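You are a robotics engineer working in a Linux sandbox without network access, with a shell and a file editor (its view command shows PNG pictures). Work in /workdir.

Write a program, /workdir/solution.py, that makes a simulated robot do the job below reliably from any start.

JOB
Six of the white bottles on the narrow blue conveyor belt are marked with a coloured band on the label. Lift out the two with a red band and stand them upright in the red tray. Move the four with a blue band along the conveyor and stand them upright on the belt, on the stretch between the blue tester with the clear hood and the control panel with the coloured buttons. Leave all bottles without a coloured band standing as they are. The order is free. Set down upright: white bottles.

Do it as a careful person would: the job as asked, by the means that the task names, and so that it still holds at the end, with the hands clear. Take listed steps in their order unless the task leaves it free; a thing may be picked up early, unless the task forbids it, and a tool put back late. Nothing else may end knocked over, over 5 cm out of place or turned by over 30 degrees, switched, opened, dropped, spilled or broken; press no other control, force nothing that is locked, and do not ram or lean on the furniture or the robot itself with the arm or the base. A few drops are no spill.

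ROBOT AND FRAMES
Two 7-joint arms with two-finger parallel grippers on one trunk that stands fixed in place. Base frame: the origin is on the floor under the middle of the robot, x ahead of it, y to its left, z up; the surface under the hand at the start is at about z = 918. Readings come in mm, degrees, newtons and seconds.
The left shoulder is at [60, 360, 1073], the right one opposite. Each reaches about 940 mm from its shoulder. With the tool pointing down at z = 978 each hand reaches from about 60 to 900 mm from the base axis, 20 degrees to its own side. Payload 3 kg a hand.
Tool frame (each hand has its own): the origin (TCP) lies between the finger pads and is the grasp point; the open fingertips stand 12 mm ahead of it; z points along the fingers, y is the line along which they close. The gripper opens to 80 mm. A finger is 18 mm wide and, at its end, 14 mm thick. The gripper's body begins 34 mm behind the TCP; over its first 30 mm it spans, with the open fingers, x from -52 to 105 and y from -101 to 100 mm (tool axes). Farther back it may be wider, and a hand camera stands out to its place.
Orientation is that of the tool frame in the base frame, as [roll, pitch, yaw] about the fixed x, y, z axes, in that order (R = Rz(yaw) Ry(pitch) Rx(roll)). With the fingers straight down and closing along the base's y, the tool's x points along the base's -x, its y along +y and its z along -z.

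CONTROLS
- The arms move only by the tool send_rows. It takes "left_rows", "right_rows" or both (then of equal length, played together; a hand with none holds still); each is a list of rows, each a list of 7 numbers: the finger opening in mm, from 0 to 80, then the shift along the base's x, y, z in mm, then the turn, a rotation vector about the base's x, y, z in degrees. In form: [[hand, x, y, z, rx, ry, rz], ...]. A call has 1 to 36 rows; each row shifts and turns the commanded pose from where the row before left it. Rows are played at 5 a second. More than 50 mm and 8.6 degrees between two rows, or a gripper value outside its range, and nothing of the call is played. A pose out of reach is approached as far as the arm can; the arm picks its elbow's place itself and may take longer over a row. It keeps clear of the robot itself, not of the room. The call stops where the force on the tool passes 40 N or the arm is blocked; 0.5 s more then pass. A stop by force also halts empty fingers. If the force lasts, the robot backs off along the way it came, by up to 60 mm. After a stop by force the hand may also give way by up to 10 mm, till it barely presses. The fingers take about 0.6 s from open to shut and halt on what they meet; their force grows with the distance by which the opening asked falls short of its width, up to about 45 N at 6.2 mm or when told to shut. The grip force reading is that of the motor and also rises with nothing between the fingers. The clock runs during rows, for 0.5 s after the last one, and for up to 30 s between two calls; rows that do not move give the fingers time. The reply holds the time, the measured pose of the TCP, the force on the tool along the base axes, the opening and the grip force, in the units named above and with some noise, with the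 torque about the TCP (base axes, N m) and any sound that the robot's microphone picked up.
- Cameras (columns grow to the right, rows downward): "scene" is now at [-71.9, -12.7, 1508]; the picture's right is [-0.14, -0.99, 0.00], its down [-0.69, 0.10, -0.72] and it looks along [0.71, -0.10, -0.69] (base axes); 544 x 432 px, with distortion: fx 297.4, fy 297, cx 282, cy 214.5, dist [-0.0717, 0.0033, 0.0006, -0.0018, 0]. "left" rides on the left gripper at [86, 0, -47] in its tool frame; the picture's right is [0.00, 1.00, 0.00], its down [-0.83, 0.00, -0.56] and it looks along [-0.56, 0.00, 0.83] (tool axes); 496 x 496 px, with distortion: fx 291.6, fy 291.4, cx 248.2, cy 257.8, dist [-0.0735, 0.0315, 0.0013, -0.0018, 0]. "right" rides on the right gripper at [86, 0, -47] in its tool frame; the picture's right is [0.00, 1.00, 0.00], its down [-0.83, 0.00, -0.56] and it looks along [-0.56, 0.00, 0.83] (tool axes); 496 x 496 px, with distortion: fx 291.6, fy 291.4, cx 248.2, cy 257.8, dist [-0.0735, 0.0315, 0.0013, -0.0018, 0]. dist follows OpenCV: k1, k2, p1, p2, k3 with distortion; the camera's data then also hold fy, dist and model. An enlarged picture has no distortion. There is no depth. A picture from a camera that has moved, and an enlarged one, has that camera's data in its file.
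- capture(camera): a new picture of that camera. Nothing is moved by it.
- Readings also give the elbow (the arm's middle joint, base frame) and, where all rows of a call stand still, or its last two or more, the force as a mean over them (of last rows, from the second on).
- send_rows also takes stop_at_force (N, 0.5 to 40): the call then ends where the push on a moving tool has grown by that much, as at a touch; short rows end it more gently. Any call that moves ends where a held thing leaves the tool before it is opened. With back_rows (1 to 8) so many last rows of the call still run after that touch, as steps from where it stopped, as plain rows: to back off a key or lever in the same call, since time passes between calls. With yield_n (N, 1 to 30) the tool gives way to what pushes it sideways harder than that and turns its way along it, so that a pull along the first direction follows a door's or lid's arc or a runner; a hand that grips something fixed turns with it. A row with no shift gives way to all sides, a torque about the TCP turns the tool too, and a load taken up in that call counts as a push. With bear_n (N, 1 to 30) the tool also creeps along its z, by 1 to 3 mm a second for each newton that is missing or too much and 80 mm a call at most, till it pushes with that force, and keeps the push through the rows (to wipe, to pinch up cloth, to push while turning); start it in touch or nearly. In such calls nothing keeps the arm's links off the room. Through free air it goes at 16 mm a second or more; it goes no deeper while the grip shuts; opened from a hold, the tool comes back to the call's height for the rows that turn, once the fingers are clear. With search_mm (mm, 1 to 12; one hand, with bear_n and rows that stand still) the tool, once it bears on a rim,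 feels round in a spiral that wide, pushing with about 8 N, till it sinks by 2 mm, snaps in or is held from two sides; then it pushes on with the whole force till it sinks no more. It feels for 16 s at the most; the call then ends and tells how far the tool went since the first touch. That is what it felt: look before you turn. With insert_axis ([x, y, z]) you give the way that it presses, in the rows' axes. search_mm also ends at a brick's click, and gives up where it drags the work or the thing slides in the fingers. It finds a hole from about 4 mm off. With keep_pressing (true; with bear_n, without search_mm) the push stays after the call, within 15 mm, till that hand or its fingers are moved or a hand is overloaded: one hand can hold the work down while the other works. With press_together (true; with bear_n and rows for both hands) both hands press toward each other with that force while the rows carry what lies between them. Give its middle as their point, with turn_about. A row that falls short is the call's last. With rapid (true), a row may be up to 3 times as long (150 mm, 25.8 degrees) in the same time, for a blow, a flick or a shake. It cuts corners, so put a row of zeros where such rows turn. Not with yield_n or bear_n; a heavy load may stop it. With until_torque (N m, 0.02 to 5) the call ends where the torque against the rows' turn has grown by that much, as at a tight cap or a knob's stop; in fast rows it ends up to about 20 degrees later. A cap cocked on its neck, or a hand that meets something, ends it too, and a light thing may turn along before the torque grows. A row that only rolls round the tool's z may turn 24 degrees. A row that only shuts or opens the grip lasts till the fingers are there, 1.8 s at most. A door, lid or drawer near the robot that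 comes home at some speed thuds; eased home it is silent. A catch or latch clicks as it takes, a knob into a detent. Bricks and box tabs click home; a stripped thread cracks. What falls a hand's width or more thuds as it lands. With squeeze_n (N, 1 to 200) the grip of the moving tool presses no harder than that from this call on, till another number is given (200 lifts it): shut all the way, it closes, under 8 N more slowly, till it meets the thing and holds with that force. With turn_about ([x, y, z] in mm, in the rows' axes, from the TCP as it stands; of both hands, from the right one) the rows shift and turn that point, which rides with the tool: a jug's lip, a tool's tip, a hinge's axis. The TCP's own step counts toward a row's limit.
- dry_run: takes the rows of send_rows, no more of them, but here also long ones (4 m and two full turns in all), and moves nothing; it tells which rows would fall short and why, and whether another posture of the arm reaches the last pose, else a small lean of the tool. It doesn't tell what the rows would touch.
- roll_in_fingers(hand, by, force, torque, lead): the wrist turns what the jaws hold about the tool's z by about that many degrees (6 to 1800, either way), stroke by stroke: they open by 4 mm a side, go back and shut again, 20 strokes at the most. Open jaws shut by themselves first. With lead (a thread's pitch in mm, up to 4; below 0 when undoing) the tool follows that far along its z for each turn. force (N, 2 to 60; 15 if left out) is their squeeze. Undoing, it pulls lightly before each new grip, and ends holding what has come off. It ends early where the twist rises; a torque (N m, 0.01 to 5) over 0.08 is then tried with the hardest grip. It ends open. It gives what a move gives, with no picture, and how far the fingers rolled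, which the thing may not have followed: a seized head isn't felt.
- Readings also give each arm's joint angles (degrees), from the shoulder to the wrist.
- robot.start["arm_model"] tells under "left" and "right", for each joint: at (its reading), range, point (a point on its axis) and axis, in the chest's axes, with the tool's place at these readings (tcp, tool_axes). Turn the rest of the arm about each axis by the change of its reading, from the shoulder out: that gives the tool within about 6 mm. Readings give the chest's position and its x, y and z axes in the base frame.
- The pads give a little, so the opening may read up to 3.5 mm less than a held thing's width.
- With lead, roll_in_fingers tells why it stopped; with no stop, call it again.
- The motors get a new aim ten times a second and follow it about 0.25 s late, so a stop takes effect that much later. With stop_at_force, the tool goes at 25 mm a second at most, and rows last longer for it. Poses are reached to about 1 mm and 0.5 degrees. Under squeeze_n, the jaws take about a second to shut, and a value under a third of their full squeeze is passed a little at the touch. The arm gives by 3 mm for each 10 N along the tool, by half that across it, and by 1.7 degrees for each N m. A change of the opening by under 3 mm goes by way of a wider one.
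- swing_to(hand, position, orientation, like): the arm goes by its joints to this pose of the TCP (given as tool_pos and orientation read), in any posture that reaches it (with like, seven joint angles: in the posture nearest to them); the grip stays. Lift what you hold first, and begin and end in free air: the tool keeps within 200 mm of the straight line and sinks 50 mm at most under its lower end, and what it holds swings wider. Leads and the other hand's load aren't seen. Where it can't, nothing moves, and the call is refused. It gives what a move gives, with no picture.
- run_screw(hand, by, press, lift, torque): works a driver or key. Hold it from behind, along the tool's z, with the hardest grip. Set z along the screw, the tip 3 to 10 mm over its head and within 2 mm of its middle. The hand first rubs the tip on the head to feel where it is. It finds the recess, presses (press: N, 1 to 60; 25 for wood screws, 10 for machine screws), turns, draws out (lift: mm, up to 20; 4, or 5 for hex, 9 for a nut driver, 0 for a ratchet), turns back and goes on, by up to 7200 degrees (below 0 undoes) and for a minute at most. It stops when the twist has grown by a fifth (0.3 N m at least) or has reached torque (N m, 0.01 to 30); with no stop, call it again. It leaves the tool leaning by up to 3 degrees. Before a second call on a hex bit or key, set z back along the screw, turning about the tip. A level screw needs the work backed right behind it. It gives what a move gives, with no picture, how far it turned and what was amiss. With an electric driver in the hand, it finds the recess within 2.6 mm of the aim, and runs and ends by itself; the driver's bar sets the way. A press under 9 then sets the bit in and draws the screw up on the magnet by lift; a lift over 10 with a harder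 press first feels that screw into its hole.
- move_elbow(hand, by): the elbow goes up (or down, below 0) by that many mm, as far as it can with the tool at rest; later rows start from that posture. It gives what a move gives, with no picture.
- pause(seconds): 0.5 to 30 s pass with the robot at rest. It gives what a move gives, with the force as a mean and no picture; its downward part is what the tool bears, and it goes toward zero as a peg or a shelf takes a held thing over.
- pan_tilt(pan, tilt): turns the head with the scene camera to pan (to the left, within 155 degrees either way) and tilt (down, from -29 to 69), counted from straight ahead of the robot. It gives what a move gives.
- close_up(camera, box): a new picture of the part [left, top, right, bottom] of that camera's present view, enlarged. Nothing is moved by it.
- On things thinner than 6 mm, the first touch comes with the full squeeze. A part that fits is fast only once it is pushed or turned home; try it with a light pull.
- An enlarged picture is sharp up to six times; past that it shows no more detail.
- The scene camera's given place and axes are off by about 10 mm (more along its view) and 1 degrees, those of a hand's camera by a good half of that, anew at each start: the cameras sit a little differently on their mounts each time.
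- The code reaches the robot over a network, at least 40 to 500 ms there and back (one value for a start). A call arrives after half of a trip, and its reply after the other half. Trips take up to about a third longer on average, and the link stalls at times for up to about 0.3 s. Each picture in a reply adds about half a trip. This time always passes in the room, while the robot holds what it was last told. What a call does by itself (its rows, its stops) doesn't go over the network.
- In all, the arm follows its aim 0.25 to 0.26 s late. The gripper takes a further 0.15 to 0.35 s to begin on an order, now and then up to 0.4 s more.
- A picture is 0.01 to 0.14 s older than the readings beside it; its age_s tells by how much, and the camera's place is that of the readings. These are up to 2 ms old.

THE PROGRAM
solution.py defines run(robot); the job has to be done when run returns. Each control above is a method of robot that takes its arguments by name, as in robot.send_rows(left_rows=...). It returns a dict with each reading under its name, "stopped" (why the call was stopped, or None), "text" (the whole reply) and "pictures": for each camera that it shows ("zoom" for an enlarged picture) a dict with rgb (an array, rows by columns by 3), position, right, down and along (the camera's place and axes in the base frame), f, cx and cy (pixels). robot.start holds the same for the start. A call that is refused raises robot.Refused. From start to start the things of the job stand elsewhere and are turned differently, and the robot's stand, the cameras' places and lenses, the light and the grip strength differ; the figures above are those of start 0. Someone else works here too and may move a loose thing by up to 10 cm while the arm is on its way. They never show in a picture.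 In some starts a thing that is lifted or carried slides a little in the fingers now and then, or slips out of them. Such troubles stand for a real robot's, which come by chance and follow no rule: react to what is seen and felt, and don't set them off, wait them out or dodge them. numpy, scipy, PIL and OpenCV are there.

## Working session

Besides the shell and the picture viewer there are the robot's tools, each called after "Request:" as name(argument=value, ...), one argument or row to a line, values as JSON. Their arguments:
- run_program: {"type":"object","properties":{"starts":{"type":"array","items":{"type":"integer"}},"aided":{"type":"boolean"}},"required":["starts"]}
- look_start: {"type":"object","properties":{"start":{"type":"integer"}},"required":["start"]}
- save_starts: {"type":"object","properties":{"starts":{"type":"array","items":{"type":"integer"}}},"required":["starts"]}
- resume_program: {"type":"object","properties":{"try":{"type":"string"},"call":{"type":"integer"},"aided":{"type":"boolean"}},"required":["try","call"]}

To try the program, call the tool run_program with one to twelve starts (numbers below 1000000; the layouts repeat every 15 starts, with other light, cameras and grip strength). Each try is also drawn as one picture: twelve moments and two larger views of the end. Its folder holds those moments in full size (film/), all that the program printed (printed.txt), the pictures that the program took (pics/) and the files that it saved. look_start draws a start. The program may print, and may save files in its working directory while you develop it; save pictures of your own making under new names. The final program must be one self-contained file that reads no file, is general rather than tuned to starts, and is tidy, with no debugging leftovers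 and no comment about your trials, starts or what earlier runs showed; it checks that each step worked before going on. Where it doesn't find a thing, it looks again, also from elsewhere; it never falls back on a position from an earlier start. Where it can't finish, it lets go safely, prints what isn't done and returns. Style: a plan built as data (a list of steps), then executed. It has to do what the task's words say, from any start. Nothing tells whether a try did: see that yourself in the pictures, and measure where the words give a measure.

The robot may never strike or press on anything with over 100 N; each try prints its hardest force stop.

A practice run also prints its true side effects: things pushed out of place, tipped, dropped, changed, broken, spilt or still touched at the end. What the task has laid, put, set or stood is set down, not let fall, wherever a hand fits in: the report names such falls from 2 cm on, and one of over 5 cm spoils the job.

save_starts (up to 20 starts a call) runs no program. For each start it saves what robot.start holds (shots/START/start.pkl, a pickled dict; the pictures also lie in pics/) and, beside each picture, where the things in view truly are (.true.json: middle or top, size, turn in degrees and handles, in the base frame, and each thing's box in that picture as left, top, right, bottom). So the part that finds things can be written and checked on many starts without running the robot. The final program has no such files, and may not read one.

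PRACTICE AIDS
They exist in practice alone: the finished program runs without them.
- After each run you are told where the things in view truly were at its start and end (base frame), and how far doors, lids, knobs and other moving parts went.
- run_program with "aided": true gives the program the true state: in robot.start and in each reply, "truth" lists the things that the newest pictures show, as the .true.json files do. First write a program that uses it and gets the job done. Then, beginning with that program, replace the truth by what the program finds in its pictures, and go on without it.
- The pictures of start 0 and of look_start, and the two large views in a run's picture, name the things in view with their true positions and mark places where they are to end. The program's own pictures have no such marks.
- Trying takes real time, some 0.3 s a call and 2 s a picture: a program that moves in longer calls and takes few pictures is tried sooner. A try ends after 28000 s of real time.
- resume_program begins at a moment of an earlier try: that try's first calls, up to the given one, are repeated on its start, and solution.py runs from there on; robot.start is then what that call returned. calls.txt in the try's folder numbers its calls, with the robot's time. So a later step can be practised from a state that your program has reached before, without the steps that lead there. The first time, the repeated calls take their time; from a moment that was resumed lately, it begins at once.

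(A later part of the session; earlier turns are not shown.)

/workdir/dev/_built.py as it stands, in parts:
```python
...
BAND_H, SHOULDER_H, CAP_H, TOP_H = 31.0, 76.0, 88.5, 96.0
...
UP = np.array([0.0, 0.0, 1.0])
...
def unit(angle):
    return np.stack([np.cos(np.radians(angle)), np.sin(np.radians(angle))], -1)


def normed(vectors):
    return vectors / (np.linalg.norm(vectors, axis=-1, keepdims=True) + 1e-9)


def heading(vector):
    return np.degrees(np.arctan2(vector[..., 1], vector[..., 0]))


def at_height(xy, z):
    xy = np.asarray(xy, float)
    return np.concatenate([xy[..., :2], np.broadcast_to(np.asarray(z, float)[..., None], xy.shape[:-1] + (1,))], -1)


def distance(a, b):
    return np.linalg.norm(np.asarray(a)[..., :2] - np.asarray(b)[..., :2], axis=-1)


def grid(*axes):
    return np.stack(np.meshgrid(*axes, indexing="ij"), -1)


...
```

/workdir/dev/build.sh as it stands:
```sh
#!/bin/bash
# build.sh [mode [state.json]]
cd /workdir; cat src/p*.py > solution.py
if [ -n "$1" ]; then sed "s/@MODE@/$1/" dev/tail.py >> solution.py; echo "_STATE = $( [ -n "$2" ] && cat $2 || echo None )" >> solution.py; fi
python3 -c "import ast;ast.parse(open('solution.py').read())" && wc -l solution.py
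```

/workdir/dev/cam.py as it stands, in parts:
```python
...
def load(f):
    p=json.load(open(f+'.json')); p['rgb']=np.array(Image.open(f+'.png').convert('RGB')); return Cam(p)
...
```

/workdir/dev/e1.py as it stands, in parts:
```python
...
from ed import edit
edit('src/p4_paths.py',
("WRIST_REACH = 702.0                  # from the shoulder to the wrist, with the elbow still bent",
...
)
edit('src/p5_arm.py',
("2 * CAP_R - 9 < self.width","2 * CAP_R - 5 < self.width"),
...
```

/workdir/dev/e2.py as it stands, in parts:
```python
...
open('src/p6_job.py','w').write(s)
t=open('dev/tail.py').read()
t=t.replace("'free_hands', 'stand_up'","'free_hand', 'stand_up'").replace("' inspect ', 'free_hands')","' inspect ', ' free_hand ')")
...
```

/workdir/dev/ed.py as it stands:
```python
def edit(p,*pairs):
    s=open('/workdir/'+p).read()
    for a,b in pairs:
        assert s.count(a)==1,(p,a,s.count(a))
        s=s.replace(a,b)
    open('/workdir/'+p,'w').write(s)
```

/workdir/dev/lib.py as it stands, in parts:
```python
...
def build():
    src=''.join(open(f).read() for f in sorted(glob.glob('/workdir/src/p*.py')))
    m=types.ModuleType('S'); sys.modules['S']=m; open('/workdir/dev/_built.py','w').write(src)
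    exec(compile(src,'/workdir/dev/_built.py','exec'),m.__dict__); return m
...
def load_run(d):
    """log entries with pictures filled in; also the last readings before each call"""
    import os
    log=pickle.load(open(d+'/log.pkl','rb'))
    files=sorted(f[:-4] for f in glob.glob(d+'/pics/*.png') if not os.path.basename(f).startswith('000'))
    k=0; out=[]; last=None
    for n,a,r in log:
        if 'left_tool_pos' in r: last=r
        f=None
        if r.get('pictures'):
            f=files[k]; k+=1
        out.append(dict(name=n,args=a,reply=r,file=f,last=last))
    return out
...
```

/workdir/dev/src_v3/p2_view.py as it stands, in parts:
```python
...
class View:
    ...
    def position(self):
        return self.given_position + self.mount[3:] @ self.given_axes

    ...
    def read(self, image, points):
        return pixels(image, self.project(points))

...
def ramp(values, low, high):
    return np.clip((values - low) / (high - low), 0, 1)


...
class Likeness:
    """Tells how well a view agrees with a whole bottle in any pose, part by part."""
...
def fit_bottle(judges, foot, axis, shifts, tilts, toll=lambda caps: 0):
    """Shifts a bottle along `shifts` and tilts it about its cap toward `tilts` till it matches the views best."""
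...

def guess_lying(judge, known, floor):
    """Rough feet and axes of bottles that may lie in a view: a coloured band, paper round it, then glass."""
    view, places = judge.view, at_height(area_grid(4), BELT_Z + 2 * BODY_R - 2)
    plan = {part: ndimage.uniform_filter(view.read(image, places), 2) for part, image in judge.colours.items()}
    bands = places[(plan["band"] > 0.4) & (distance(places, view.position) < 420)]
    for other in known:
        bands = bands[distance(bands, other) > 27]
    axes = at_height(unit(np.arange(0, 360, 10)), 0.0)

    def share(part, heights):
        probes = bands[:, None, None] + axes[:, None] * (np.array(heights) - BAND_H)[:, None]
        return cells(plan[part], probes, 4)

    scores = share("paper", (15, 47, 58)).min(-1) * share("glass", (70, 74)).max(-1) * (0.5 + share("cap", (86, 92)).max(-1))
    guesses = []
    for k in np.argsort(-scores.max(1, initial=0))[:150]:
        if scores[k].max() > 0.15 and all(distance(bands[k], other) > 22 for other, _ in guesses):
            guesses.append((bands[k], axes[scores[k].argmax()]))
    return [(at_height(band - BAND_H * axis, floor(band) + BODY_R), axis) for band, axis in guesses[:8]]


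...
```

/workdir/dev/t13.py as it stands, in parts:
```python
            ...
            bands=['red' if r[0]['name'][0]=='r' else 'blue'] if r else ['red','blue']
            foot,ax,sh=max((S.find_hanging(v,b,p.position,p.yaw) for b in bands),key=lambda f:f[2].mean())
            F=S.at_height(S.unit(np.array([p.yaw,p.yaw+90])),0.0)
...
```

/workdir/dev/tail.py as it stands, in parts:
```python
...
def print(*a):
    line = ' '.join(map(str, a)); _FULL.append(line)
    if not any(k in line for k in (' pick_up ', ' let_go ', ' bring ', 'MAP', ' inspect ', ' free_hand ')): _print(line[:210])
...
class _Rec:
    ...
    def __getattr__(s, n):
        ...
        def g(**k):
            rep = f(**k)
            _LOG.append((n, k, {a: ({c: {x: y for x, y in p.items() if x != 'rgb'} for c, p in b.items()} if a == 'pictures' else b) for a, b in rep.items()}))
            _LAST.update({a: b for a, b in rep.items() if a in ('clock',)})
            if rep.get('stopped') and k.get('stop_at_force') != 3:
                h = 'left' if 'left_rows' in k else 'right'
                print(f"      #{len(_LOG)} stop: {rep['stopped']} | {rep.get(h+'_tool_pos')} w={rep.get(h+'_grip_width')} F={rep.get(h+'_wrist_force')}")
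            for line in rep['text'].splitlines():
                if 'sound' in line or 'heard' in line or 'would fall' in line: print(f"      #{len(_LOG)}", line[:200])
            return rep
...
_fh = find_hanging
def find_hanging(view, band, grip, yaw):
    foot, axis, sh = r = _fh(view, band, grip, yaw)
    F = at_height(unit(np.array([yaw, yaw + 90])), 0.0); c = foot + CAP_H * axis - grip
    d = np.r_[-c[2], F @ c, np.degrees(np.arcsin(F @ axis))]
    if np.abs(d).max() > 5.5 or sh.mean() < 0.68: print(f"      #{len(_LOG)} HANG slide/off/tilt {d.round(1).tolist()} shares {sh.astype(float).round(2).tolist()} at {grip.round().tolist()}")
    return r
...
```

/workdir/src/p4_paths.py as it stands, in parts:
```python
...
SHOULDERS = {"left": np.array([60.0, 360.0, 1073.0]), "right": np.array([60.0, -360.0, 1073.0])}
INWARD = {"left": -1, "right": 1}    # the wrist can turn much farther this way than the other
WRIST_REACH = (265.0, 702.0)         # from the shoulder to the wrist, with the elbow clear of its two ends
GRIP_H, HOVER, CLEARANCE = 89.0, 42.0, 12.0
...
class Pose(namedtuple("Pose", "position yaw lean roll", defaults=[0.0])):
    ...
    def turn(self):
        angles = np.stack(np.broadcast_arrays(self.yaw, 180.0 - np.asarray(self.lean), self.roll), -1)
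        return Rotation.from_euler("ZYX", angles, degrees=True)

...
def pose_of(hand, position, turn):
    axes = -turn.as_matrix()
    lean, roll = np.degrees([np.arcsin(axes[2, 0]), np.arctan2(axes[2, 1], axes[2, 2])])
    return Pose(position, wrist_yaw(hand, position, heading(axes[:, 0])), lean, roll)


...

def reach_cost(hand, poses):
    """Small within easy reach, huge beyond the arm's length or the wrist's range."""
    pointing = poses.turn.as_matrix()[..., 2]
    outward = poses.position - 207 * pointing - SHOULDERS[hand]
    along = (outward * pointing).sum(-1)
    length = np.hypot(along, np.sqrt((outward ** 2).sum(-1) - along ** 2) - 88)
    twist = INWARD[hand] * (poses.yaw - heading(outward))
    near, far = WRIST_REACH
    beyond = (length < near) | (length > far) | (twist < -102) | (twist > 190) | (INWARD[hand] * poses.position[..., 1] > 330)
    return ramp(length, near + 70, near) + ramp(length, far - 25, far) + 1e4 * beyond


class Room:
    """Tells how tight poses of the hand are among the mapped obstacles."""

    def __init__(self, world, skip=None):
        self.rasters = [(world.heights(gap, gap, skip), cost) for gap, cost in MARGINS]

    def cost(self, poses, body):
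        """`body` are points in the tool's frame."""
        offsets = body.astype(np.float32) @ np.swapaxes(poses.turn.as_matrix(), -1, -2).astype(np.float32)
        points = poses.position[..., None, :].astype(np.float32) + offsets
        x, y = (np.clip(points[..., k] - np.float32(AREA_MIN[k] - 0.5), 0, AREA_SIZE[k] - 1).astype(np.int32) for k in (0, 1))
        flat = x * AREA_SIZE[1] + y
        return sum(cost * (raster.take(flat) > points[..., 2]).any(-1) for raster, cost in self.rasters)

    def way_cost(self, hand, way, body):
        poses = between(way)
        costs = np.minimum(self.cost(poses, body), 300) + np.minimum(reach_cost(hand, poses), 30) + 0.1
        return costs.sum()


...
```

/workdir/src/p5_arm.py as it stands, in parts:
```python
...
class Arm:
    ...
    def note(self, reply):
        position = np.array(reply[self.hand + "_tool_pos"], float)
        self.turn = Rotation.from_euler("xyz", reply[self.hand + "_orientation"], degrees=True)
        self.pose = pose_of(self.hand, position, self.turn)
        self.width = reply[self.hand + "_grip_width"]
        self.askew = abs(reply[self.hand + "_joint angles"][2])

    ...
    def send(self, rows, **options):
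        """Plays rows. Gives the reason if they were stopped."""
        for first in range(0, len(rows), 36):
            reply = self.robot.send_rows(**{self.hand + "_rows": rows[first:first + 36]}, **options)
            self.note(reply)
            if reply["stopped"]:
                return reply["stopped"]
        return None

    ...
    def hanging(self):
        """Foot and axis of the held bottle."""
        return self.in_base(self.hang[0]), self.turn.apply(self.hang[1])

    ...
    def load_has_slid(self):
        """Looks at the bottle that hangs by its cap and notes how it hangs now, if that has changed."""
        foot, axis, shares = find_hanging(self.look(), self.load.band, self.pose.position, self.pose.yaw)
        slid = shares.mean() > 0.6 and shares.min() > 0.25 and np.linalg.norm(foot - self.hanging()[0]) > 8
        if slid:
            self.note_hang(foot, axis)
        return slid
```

View /workdir/dev/a.png

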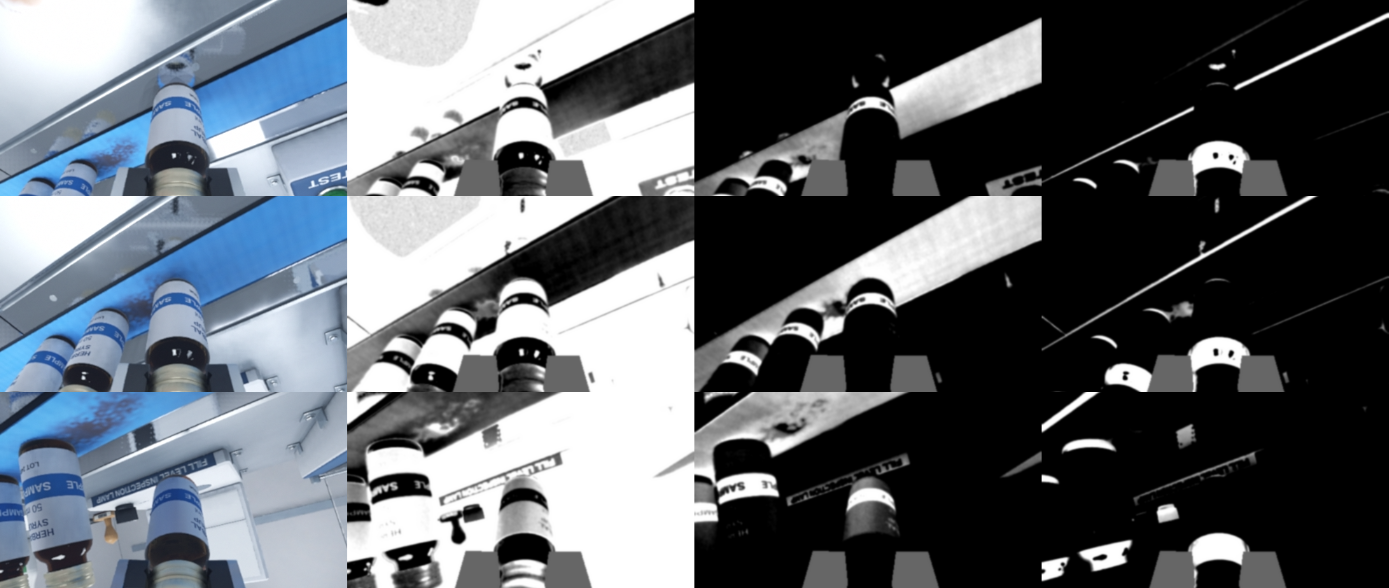

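```bash
cd /workdir; cat > dev/e3.py <<'E'
import sys; sys.path.insert(0,'dev')
from ed import edit
s=open('src/p2_view.py').read()
a=s.index("def find_hanging("); b=s.index("def guess_lying(")
s=s[:a]+'''def find_hanging(view, band, grip, yaw, before):
    """Foot, axis and fit of a bottle that hangs by its cap at `grip`. Since `before` it may have slid and swung."""
    judge, flat = Likeness(view, band), at_height(unit(np.array([yaw, yaw + 90])), 0.0)
    tried = grid(np.arange(0, 21, 2.5), np.arange(-0.8, 0.81, 0.08), np.arange(-0.4, 0.41, 0.08)).reshape(-1, 3)
    axes = normed(UP + tried[:, 1:] @ flat)
    feet = grip - UP * tried[:, :1] - CAP_H * axes
    scores, guesses = judge(feet, axes).mean(1), [before]
    for _ in range(4):
        best = scores.argmax()
        guesses.append((feet[best], axes[best]))
        scores[np.linalg.norm(feet - feet[best], axis=1) < 14] = 0
    fits = [fit_bottle([judge], foot, axis, [UP, *flat], flat, lambda caps: (distance(caps, grip) / 45) ** 2)
            for foot, axis in guesses]
    foot, axis, shares = max(fits, key=lambda fit: fit[2].mean() - np.linalg.norm(fit[1] - before[1]) / 12)
    return foot, axis, shares[0]


'''+s[b:]
open('src/p2_view.py','w').write(s)
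edit('src/p5_arm.py',
("self.pose.position, self.pose.yaw)\n","self.pose.position, self.pose.yaw, self.hanging())\n"))
s=open('src/p4_paths.py').read()
a=s.index("def reach_cost("); b=s.index("class Room:")
s=s[:a]+'''def reach_cost(hand, poses):
    """Small within easy reach, more with the hand in line with the forearm, huge beyond the arm's range."""
    pointing = poses.turn.as_matrix()[..., 2]
    outward = poses.position - 207 * pointing - SHOULDERS[hand]
    wrist = outward - 88 * normed(outward - (outward * pointing).sum(-1, keepdims=True) * pointing)
    length, (near, far) = np.linalg.norm(wrist, axis=-1), WRIST_REACH
    sag = np.arccos(np.clip((FOREARM ** 2 + length ** 2 - UPPER_ARM ** 2) / (2 * FOREARM * length), -1, 1))
    slope = np.arcsin(wrist[..., 2] / length) - sag - np.radians(12)
    forearm = at_height(unit(heading(wrist)) * np.cos(slope)[..., None], np.sin(slope))
    bend = np.degrees(np.arccos(np.clip((forearm * pointing).sum(-1), -1, 1)))
    twist = INWARD[hand] * (poses.yaw - heading(outward))
    beyond = (length < near) | (length > far) | (twist < -102) | (twist > 190) | (INWARD[hand] * poses.position[..., 1] > 330)
    return ramp(length, near + 70, near) + ramp(length, far - 25, far) + 4 * ramp(bend, 35, 15) + 1e4 * beyond


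'''+s[b:]
s=s.replace("WRIST_REACH = (265.0","UPPER_ARM, FOREARM = 327.0, 393.0\nWRIST_REACH = (265.0")
open('src/p4_paths.py','w').write(s)
edit('dev/tail.py',("def find_hanging(view, band, grip, yaw):\n    foot, axis, sh = r = _fh(view, band, grip, yaw)","def find_hanging(view, band, grip, yaw, before):\n    foot, axis, sh = r = _fh(view, band, grip, yaw, before)"))
edit('dev/t13.py',("S.find_hanging(v,b,p.position,p.yaw)","S.find_hanging(v,b,p.position,p.yaw,(p.position-[0,0,89],S.UP))"))
E
python3 dev/e3.py; cat > dev/t17.py <<'E'
import sys; sys.path.insert(0,'dev')
from lib import *
import inspect
S=build()
src=open('src/p4_paths.py').read(); src=src[src.index("def reach_cost("):src.index("class Room:")].replace("    twist =","    return bend\n    twist =").replace('reach_cost','bend_of')
exec(src,S.__dict__)
rows=[]
for d in glob.glob('runs/01[56]*'):
    for n,a,r in pickle.load(open(d+'/log.pkl','rb')):
        for h in ('left','right'):
            if h+'_rows' in a and n=='send_rows':
                p=S.pose_of(h,np.array(r[h+'_tool_pos']),S.Rotation.from_euler('xyz',r[h+'_orientation'],degrees=True))
                q=r[h+'_joint angles']; rows.append((q[5],S.bend_of(h,p),abs(q[2]),r[h+'_elbow'][2]))
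rows=np.array(rows)
for lo in range(0,130,10):
    m=(rows[:,1]>=lo)&(rows[:,1]<lo+10)
    if m.any(): print(lo,m.sum(),np.percentile(rows[m,0]-rows[m,1],[0,10,50,90,100]).round())
print(np.percentile(rows[:,2],[50,90,99,100]),np.percentile(rows[:,3],[0,0.5,1,5,50]))
E
python3 dev/t17.py; python3 dev/t13.py runs/015_start* runs/016_start* runs/014_start* 2>&1 | cut -c1-170 | tail -52
```

```text
10 5 [ 3.  3. 16. 16. 16.]
20 1 [3. 3. 3. 3. 3.]
30 19 [-3. -1.  2.  8.  9.]
40 59 [-2. -0.  1.  4. 35.]
50 397 [-1. -0.  0.  4. 17.]
60 811 [-12.   0.   2.   6.  12.]
70 237 [-1.  0.  1.  6. 13.]
80 268 [-0. -0.  0.  2. 33.]
90 2 [ 7.  7.  9. 11. 12.]
[ 25.9   48.62 116.3  141.  ] [1164.5  1205.39 1214.34 1243.6  1305.7 ]
start45 155 right est [12.5  3.5 -0.   0.8 -0.2] true [10.8  2.7 -0.1  0.   0. ] [0.94 0.61 0.95 0.85 0.54] lean 0 t=0.49
start45 159 right est [10.   2.5 -0.  -0.5  0. ] true [10.6  2.4  0.2 -1.2 -0.7] [0.86 0.66 0.94 0.92 0.52] lean 1 t=0.52
start47 71 right est [9.  1.  0.  0.2 1.1] true [10.8  1.2 -0.3  0.   0. ] [0.94 0.57 0.94 0.97 0.49] lean -0 t=0.47
start47 75 right est [9.5 1.5 0.5 0.  0. ] true [10.2  1.8  0.7  0.   0. ] [0.93 0.61 0.96 0.97 0.46] lean -0 t=0.46
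start47 95 right est [43.5  1.5  7.5  1.3  2.3] true [42.7  1.4 -2.9  0.  -4.2] [0.65 0.83 0.87 0.93 0.55] lean 0 t=0.68
start49 47 right est [15.5  3.  -0.  -0.5 -0.5] true [13.5  0.8  0.4 -1.4  0. ] [0.89 0.74 0.95 0.83 0.5 ] lean 8 t=0.53
start49 51 right est [15.   2.5 -0.   0.   0.5] true [13.4  0.5  0.1 -1.4  1.4] [0.94 0.61 0.97 0.9  0.57] lean 8 t=0.47
start49 91 left est [12.5  1.   0.5  1.6 -6.5] true [11.6 -0.8  0.5  0.1 -6.8] [0.93 0.68 0.96 0.94 0.59] lean 8 t=0.33
start49 95 left est [12.5  1.  -1.5  0.  -0.5] true [12.2 -0.2 -0.8 -1.1 -0.8] [0.94 0.67 0.96 0.96 0.6 ] lean 10 t=0.50
start49 205 right est [14.5  1.5 -0.   0.8  0.4] true [11.7 -0.2  0.6  0.   0. ] [0.93 0.58 0.95 0.91 0.52] lean 0 t=0.47
start49 209 right est [13.5  1.5 -0.5 -0.   0.5] true [12.3  0.2 -0.2 -0.7  1.2] [0.95 0.53 0.94 0.91 0.56] lean 1 t=0.47
start49 224 right est [16.5 -2.5  0.   2.6 -2.1] true [14.1 -5.5  0.6  0.7 -1.2] [0.93 0.53 0.91 0.92 0.54] lean 0 t=0.49
start49 228 right est [15.5 -2.5 -0.  -0.5  0. ] true [14.7 -4.8 -0.6 -3.  -0.2] [0.84 0.59 0.91 0.93 0.52] lean 3 t=0.47
start52 213 left est [14.  -1.5  0.   0.2  0.2] true [12.6 -1.8 -0.3  0.   0. ] [0.95 0.56 0.97 0.94 0.56] lean 0 t=0.54
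start52 217 left est [13.5 -1.5  0.5  0.   0. ] true [12.5 -1.2  0.1  0.   0. ] [0.94 0.62 0.97 0.94 0.58] lean 0 t=0.55
start52 311 right est [ 5.5  5.5 -4.   1.2 -3.1] true [ 6.1  4.3 -0.6  1.9 -0.4] [0.96 0.69 0.96 0.72 0.64] lean 50 t=0.62
start53 139 right est [15.  -3.5 -0.5  3.1 -2.9] true [12.9 -6.2 -0.3  2.  -3.5] [0.92 0.66 0.95 0.93 0.58] lean -0 t=0.53
start53 143 right est [15.  -3.5 -1.  -0.  -0. ] true [12.9 -5.8 -0.9 -1.2 -0.7] [0.94 0.61 0.96 0.93 0.55] lean 3 t=0.55
start56 220 left est [12.  -1.5  1.  -9.1 -1.8] true [ 13.2  -4.    0.5 -12.6  -2.9] [0.92 0.39 0.87 0.97 0.63] lean -0 t=0.62
start56 224 left est [13.  -3.5 -1.  -0.5 -1.7] true [12.7 -6.4 -0.  -3.9 -0. ] [0.95 0.37 0.88 0.98 0.65] lean -9 t=0.44
start57 182 right est [ -7.   -0.5   1.  -31.9 -14.1] true [ -1.9   0.4  -0.5 -42.8 -21.2] [0.87 0.46 0.68 0.69 0.53] lean 47 t=0.59
start57 184 right est [10.5 -4.5  2.5 23.8 12.6] true [ -2.1   0.9  -0.3 -42.8 -21.2] [0.73 0.78 0.75 0.51 0.44] lean 47 t=0.63
start59 44 right est [12.5  1.   1.5  1.3 -3.7] true [11.5 -1.1  0.7  0.6 -4. ] [0.93 0.62 0.94 0.92 0.53] lean 0 t=0.47
start59 48 right est [12.5  1.  -0.  -0.3 -0.4] true [11.4 -0.8 -0.4 -1.4 -0.2] [0.93 0.6  0.97 0.93 0.61] lean 2 t=0.33
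start59 86 left est [13.  -0.5  0.5  2.5 -5.7] true [11.2 -1.2  0.7  1.5 -5.6] [0.92 0.75 0.97 0.95 0.6 ] lean 8 t=0.37
start59 90 left est [13.   0.  -0.5  0.8  0.2] true [11.  -0.3 -0.7  0.   0. ] [0.93 0.74 0.96 0.97 0.59] lean 10 t=0.41
start59 152 right est [5.5 5.  3.  2.3 2.1] true [-0.  -0.5  0.2  0.   0. ] [0.94 0.65 0.95 0.86 0.56] lean 0 t=0.35
start47 121 right est [21.5 -7.5  2.  30.   0. ] true [ 16.7 -10.    0.1  27.4  -0.5] [0.92 0.83 0.97 0.82 0.64] lean 0 t=0.53
start47 237 left est [15.5  0.5  0.5 -5.7 -1.5] true [14.  -0.6  0.6 -6.5 -1.8] [0.95 0.42 0.97 0.91 0.65] lean -0 t=0.47
start47 240 left est [14.5  1.   0.  -5.2 -2.1] true [14.5  0.1 -0.3 -6.5 -1.8] [0.96 0.41 0.94 0.94 0.63] lean 0 t=0.47
start52 99 right est [17.5  3.5  0.5  0.8 -0.4] true [15.7  1.   0.2  0.   0. ] [0.9  0.64 0.95 0.93 0.59] lean 0 t=0.53
start52 102 right est [18.   2.   1.  24.1  0.5] true [16.  -0.9  0.3 23.3  0.1] [0.94 0.88 0.97 0.93 0.57] lean 1 t=0.48
431
mean [2.13 1.75 0.24 0.65 0.07 0.91 0.71 0.96 0.87 0.55]
sd   [0.97 1.02 0.63 0.74 0.65 0.04 0.08 0.02 0.05 0.04]
min  [-5.1  -1.14 -1.44 -1.04 -1.36  0.72  0.46  0.68  0.69  0.42]
max  [ 5.5   5.46  2.8  10.9   7.15  0.98  0.93  1.    0.96  0.64]
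```

```bash
cd /workdir; cat > dev/t19.py <<'E'
# grip error vs truth
import sys,re; sys.path.insert(0,'dev')
from lib import *
for d in sys.argv[1:]:
    log=pickle.load(open(d+'/log.pkl','rb')); out={'left':[],'right':[]}
    for l in open(d+'/full.txt'):
        m=re.match(r'\s+#(\d+) .* pick_up (\w+)@.* (red|blue)@\[(.*?)\] pose',l)
        if not m: continue
        n=int(m[1]); xy=np.array(eval(m[4]))
        T=[r['truth'] for _,_,r in log[:n] if r.get('pictures')][-1]
        c=min((np.array(t['centre'][:2]) for t in T if t['name'].endswith('bottle')),key=lambda c:np.linalg.norm(c-xy))
        out[m[2]].append(np.linalg.norm(c-xy).round(1))
    print(d[5:],{k:np.array(v).tolist() for k,v in out.items()},[l[11:].strip() for l in open(d+'/full.txt') if l.startswith('MAP mounts')][0].split(']] ')[0])
E
python3 dev/t19.py runs/01[56]_*
```

```text
015_start45 {'left': [0.1, 0.3, 0.3], 'right': [0.4, 0.2, 0.4, 1.1, 1.2]} [[-0.27, 0.11, 0.2, -5.58, -4.0, 1.65], [0.37, 0.19, -0.98, -3.6, 5.19, 1.89
015_start47 {'left': [0.4, 0.8, 0.0], 'right': [0.7, 1.4, 0.9, 0.6, 0.4, 0.6, 0.4]} [[0.16, -0.86, 0.22, 1.78, 1.65, -3.63], [-0.13, -0.0, 0.34, -4.28, 4.22, -0.85
015_start49 {'left': [0.7, 0.9, 0.3, 0.3, 0.3, 0.6], 'right': [0.8, 1.0, 0.8, 0.6, 0.8, 0.5]} [[0.52, 0.04, 0.04, -0.47, -0.01, -5.85], [-0.33, -0.1, -0.25, 0.86, 9.23, -12.3
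015_start52 {'left': [0.4, 0.7, 1.1, 0.4, 0.8, 0.9], 'right': [0.5, 0.1, 0.8, 0.5, 0.4]} [[0.58, 0.2, 0.33, 3.59, -6.09, -5.02], [-0.18, -0.22, 0.27, 5.89, -5.29, -3.48
016_start53 {'left': [3.6, 0.9, 0.8, 0.2, 1.0, 0.6], 'right': [1.3, 0.5, 0.4, 0.9, 0.8]} [[-0.36, 0.09, -0.3, -6.85, -0.08, -3.32], [0.57, -0.97, 0.96, 0.74, -2.14, 7.82
016_start54 {'left': [0.9, 1.1, 1.0, 1.3, 0.8], 'right': [2.6, 1.0, 1.6, 1.6]} [[0.3, -0.44, 0.48, -4.69, 3.43, -6.24], [-0.26, -0.04, 0.7, -2.07, 1.18, -5.82
016_start55 {'left': [0.6, 0.5, 0.4, 0.5, 0.8], 'right': [0.8, 0.5, 1.2, 0.1]} [[0.2, -0.0, 0.6, -0.1, 1.02, -0.74], [0.8, -0.29, -0.67, -1.48, 1.8, 0.15
016_start56 {'left': [0.1, 0.2, 0.1, 0.1, 0.6, 0.2], 'right': [0.3, 0.4, 1.1, 1.1]} [[0.02, 0.88, 0.42, -1.39, -6.99, 0.6], [0.29, 0.03, 0.45, 5.87, 2.98, 11.36
016_start57 {'left': [1.6, 1.4, 0.7, 1.8, 0.1], 'right': [0.9, 1.3, 1.4, 1.1, 1.6]} [[0.16, 0.37, 0.46, -0.92, -8.08, -1.75], [0.45, 0.06, 0.46, -0.85, 4.06, -4.05
016_start58 {'left': [0.3, 0.4, 0.4], 'right': [0.8, 0.7, 0.2, 0.5, 0.7]} [[0.13, -0.37, 0.03, -4.06, 0.18, -10.2], [-0.06, 0.03, 0.48, 0.05, -1.29, 6.88
016_start59 {'left': [1.2, 1.5, 1.1, 0.7, 1.0, 0.7], 'right': [0.9, 0.1, 0.9, 0.6, 1.5]} [[0.24, -0.63, 0.13, -4.15, -1.65, -5.39], [0.17, -0.34, 0.66, -2.73, 2.82, -3.09
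016_start60 {'left': [1.4, 0.9, 1.4, 1.3], 'right': [0.8, 0.4, 1.5, 1.4]} [[0.38, 0.06, 0.02, 0.53, -3.44, -5.74], [0.06, -0.21, -0.17, -3.73, -2.54, 7.94
```

```bash
cd /workdir; dev/build.sh full
```

```text
1684 solution.py
```

Request:
run_program(
  starts=[61,62,63,64,65,66,67,68,69,70,71,72],
  aided=true,
)

```text
start 61: the program ran to its end; ended at 426 s after 276 calls; force stops 0; side effects: none; picture: runs/017_start61/film.png
truly, at the start (base frame, mm): reject bottle middle [770.0, 228.0, 966.0], turned 90.0 degrees; red reject tray top [305.0, -207.0, 921.0], turned -107.0 degrees; reject bottle middle [770.0, 48.0, 966.0], turned 0.0 degrees; sample bottle middle [762.0, -19.0, 966.0], turned -100.0 degrees; belt's infeed stretch top [770.0, -280.0, 920.0], turned 0.0 degrees; sample bottle middle [770.0, 93.0, 966.0], turned -90.0 degrees; sample bottle middle [770.0, 183.0, 966.0], turned 180.0 degrees; sample bottle middle [770.0, 318.0, 966.0], turned 0.0 degrees; gold cap middle [604.0, 368.0, 1011.0], turned -96.0 degrees; gold cap middle [546.0, 371.0, 1011.0], turned -89.0 degrees; gold cap middle [665.0, 368.0, 1011.0], turned -113.0 degrees; white bottle middle [604.0, 368.0, 968.0], turned -96.0 degrees; white bottle middle [546.0, 371.0, 968.0], turned -89.0 degrees; gold cap middle [770.0, 228.0, 1009.0], turned 90.0 degrees; gold cap middle [772.0, 272.0, 1009.0], turned -63.0 degrees; gold cap middle [770.0, 183.0, 1009.0], turned 180.0 degrees
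truly, at the end (base frame, mm): reject bottle middle [315.0, -169.0, 968.0], turned 90.0 degrees; red reject tray top [305.0, -207.0, 921.0], turned -107.0 degrees; reject bottle middle [292.0, -249.0, 968.0], turned 0.0 degrees; sample bottle middle [770.0, -385.0, 966.0], turned -138.0 degrees; belt's infeed stretch top [770.0, -280.0, 920.0], turned 0.0 degrees; sample bottle middle [769.0, -313.0, 966.0], turned -97.0 degrees; sample bottle middle [769.0, -242.0, 966.0], turned 180.0 degrees; sample bottle middle [770.0, -170.0, 966.0], turned 45.0 degrees; gold cap middle [546.0, 528.0, 1011.0], turned -87.0 degrees; gold cap middle [547.0, 451.0, 1011.0], turned -103.0 degrees; start button middle [557.0, -515.0, 982.0], slid to -0.0 (shut 0.0, open 4.0); stop button middle [557.0, -580.0, 982.0], slid to -0.0 (shut 0.0, open 4.0); white bottle middle [546.0, 528.0, 968.0], turned -87.0 degrees; gold cap middle [604.0, 532.0, 1011.0], turned -112.0 degrees; gold cap middle [546.0, 371.0, 1011.0], turned -89.0 degrees; jog button middle [557.0, -645.0, 982.0], slid to -0.0 (shut 0.0, open 4.0)
truly, parts that move: start button slides from 0 (shut) to 4 (open) mm: -0 at the start, -0 to -0 on the way, -0 at the end; stop button slides from 0 (shut) to 4 (open) mm: -0 at the start, -0 to -0 on the way, -0 at the end; jog button slides from 0 (shut) to 4 (open) mm: -0 at the start, -0 to -0 on the way, -0 at the end; test button slides from 0 (shut) to 4 (open) mm: -0 at the start, -0 to -0 on the way, -0 at the end; tester hood turns from 0 (shut) to 95 (open) degrees: -0 at the start, -0 to -0 on the way, -0 at the end; speed dial turns from 0 (shut) to 90 (open) degrees: 45 at the start, 45 to 45 on the way, 45 at the end; stop gate turns from 0 (shut) to 90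 (open) degrees: 0 at the start, 0 to 0 on the way, 0 at the end; direction switch turns from 0 (shut) to 90 (open) degrees: 0 at the start, 0 to 0 on the way, 0 at the end
END 276

start 62: the program ran to its end; ended at 471 s after 274 calls; force stops 0; side effects: none; picture: runs/017_start62/film.png
truly, at the start (base frame, mm): reject bottle middle [720.0, 178.0, 966.0], turned 90.0 degrees; red reject tray top [474.0, -369.0, 921.0], turned -152.0 degrees; reject bottle middle [720.0, -2.0, 966.0], turned 0.0 degrees; sample bottle middle [714.0, -66.0, 966.0], turned 7.0 degrees; belt's infeed stretch top [720.0, -330.0, 920.0], turned 0.0 degrees; sample bottle middle [720.0, 43.0, 966.0], turned -90.0 degrees; sample bottle middle [720.0, 133.0, 966.0], turned 180.0 degrees; sample bottle middle [720.0, 268.0, 966.0], turned 0.0 degrees; gold cap middle [615.0, 318.0, 1011.0], turned -113.0 degrees; gold cap middle [554.0, 318.0, 1011.0], turned -96.0 degrees; gold cap middle [496.0, 321.0, 1011.0], turned -89.0 degrees; gold cap middle [720.0, 268.0, 1009.0], turned 0.0 degrees; gold cap middle [722.0, 222.0, 1009.0], turned -63.0 degrees; gold cap middle [720.0, 178.0, 1009.0], turned 90.0 degrees; gold cap middle [722.0, 312.0, 1009.0], turned -35.0 degrees; white bottle middle [615.0, 318.0, 968.0], turned -113.0 degrees
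truly, at the end (base frame, mm): reject bottle middle [514.0, -349.0, 968.0], turned 75.0 degrees; red reject tray top [474.0, -369.0, 921.0], turned -152.0 degrees; reject bottle middle [439.0, -389.0, 968.0], turned 15.0 degrees; sample bottle middle [721.0, -436.0, 966.0], turned 22.0 degrees; belt's infeed stretch top [720.0, -330.0, 920.0], turned 0.0 degrees; sample bottle middle [720.0, -362.0, 966.0], turned -120.0 degrees; sample bottle middle [721.0, -292.0, 966.0], turned 180.0 degrees; sample bottle middle [721.0, -218.0, 966.0], turned 46.0 degrees; gold cap middle [496.0, 478.0, 1011.0], turned -87.0 degrees; gold cap middle [439.0, -389.0, 1011.0], turned 15.0 degrees; start button middle [507.0, -565.0, 982.0], slid to -0.0 (shut 0.0, open 4.0); gold cap middle [497.0, 401.0, 1011.0], turned -103.0 degrees; stop button middle [507.0, -630.0, 982.0], slid to -0.0 (shut 0.0, open 4.0); gold cap middle [554.0, 482.0, 1011.0], turned -112.0 degrees; white bottle middle [496.0, 478.0, 968.0], turned -87.0 degrees; jog button middle [507.0, -695.0, 982.0], slid to -0.0 (shut 0.0, open 4.0)
truly, parts that move: speed dial turns from 0 (shut) to 90 (open) degrees: 45 at the start, 45 to 45 on the way, 45 at the end; start button slides from 0 (shut) to 4 (open) mm: -0 at the start, -0 to -0 on the way, -0 at the end; stop button slides from 0 (shut) to 4 (open) mm: -0 at the start, -0 to -0 on the way, -0 at the end; jog button slides from 0 (shut) to 4 (open) mm: -0 at the start, -0 to -0 on the way, -0 at the end; test button slides from 0 (shut) to 4 (open) mm: -0 at the start, -0 to -0 on the way, -0 at the end; stop gate turns from 0 (shut) to 90 (open) degrees: 0 at the start, 0 to 0 on the way, 0 at the end; direction switch turns from 0 (shut) to 90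 (open) degrees: 0 at the start, 0 to 0 on the way, 0 at the end; tester hood turns from 0 (shut) to 95 (open) degrees: -0 at the start, -0 to -0 on the way, -0 at the end
END 274

start 63: the program ran to its end; ended at 410 s after 266 calls; force stops 0; side effects: none; picture: runs/017_start63/film.png
truly, at the start (base frame, mm): reject bottle middle [770.0, 228.0, 966.0], turned 90.0 degrees; red reject tray top [369.0, 6.0, 921.0], turned 87.0 degrees; reject bottle middle [699.0, 42.0, 964.0], turned -180.0 degrees; sample bottle middle [723.0, -30.0, 964.0], turned 179.0 degrees; belt's infeed stretch top [770.0, -280.0, 920.0], turned 0.0 degrees; sample bottle middle [783.0, 75.0, 966.0], turned -2.0 degrees; sample bottle middle [770.0, 183.0, 966.0], turned 180.0 degrees; sample bottle middle [770.0, 318.0, 966.0], turned 0.0 degrees; gold cap middle [723.0, -30.0, 1007.0], turned 179.0 degrees; gold cap middle [546.0, 371.0, 1011.0], turned -89.0 degrees; gold cap middle [604.0, 368.0, 1011.0], turned -96.0 degrees; gold cap middle [699.0, 42.0, 1007.0], turned -180.0 degrees; white bottle middle [546.0, 371.0, 968.0], turned -89.0 degrees; gold cap middle [547.0, 451.0, 1011.0], turned -103.0 degrees; white bottle middle [604.0, 368.0, 968.0], turned -96.0 degrees; gold cap middle [665.0, 368.0, 1011.0], turned -113.0 degrees
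truly, at the end (base frame, mm): reject bottle middle [371.0, 46.0, 968.0], turned 90.0 degrees; red reject tray top [369.0, 6.0, 921.0], turned 87.0 degrees; reject bottle middle [367.0, -35.0, 968.0], turned 180.0 degrees; sample bottle middle [771.0, -384.0, 966.0], turned 179.0 degrees; belt's infeed stretch top [770.0, -280.0, 920.0], turned 0.0 degrees; sample bottle middle [770.0, -313.0, 966.0], turned -2.0 degrees; sample bottle middle [772.0, -239.0, 966.0], turned 172.0 degrees; sample bottle middle [770.0, -168.0, 966.0], turned 38.0 degrees; gold cap middle [546.0, 528.0, 1011.0], turned -87.0 degrees; gold cap middle [547.0, 451.0, 1011.0], turned -103.0 degrees; start button middle [557.0, -515.0, 982.0], slid to -0.0 (shut 0.0, open 4.0); stop button middle [557.0, -580.0, 982.0], slid to -0.0 (shut 0.0, open 4.0); white bottle middle [546.0, 528.0, 968.0], turned -87.0 degrees; gold cap middle [604.0, 532.0, 1011.0], turned -112.0 degrees; gold cap middle [546.0, 371.0, 1011.0], turned -89.0 degrees; jog button middle [557.0, -645.0, 982.0], slid to -0.0 (shut 0.0, open 4.0)
truly, parts that move: start button slides from 0 (shut) to 4 (open) mm: -0 at the start, -0 to -0 on the way, -0 at the end; stop button slides from 0 (shut) to 4 (open) mm: -0 at the start, -0 to -0 on the way, -0 at the end; jog button slides from 0 (shut) to 4 (open) mm: -0 at the start, -0 to -0 on the way, -0 at the end; test button slides from 0 (shut) to 4 (open) mm: -0 at the start, -0 to -0 on the way, -0 at the end; speed dial turns from 0 (shut) to 90 (open) degrees: 45 at the start, 45 to 45 on the way, 45 at the end; stop gate turns from 0 (shut) to 90 (open) degrees: 0 at the start, 0 to 0 on the way, 0 at the end; direction switch turns from 0 (shut) to 90 (open)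 degrees: 0 at the start, 0 to 0 on the way, 0 at the end; tester hood turns from 0 (shut) to 95 (open) degrees: -0 at the start, -0 to -0 on the way, -0 at the end
END 266

start 64: the program ran to its end; ended at 596 s after 321 calls; force stops 0; side effects: none; picture: runs/017_start64/film.png
truly, at the start (base frame, mm): reject bottle middle [770.0, 228.0, 966.0], turned 90.0 degrees; red reject tray top [320.0, 17.0, 921.0], turned 154.0 degrees; reject bottle middle [779.0, 34.0, 966.0], turned -38.0 degrees; sample bottle middle [772.0, -47.0, 966.0], turned 138.0 degrees; belt's infeed stretch top [770.0, -280.0, 920.0], turned 0.0 degrees; sample bottle middle [770.0, 93.0, 966.0], turned -90.0 degrees; sample bottle middle [770.0, 183.0, 966.0], turned 180.0 degrees; sample bottle middle [770.0, 318.0, 966.0], turned 0.0 degrees; gold cap middle [604.0, 368.0, 1011.0], turned -96.0 degrees; gold cap middle [546.0, 371.0, 1011.0], turned -89.0 degrees; gold cap middle [665.0, 368.0, 1011.0], turned -113.0 degrees; gold cap middle [605.0, 452.0, 1011.0], turned -70.0 degrees; gold cap middle [547.0, 451.0, 1011.0], turned -103.0 degrees; gold cap middle [772.0, -47.0, 1009.0], turned 138.0 degrees; white bottle middle [604.0, 368.0, 968.0], turned -96.0 degrees; gold cap middle [666.0, 450.0, 1011.0], turned -90.0 degrees
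truly, at the end (base frame, mm): reject bottle middle [354.0, -2.0, 968.0], turned 90.0 degrees; red reject tray top [320.0, 17.0, 921.0], turned 154.0 degrees; reject bottle middle [280.0, 36.0, 968.0], turned -25.0 degrees; sample bottle middle [771.0, -387.0, 966.0], turned 130.0 degrees; belt's infeed stretch top [770.0, -280.0, 920.0], turned 0.0 degrees; sample bottle middle [768.0, -314.0, 966.0], turned -88.0 degrees; sample bottle middle [769.0, -243.0, 966.0], turned 173.0 degrees; sample bottle middle [770.0, -170.0, 966.0], turned 38.0 degrees; gold cap middle [546.0, 528.0, 1011.0], turned -87.0 degrees; gold cap middle [547.0, 451.0, 1011.0], turned -103.0 degrees; start button middle [557.0, -515.0, 982.0], slid to -0.0 (shut 0.0, open 4.0); stop button middle [557.0, -580.0, 982.0], slid to -0.0 (shut 0.0, open 4.0); white bottle middle [546.0, 528.0, 968.0], turned -87.0 degrees; gold cap middle [546.0, 371.0, 1011.0], turned -89.0 degrees; gold cap middle [604.0, 532.0, 1011.0], turned -112.0 degrees; jog button middle [557.0, -645.0, 982.0], slid to -0.0 (shut 0.0, open 4.0)
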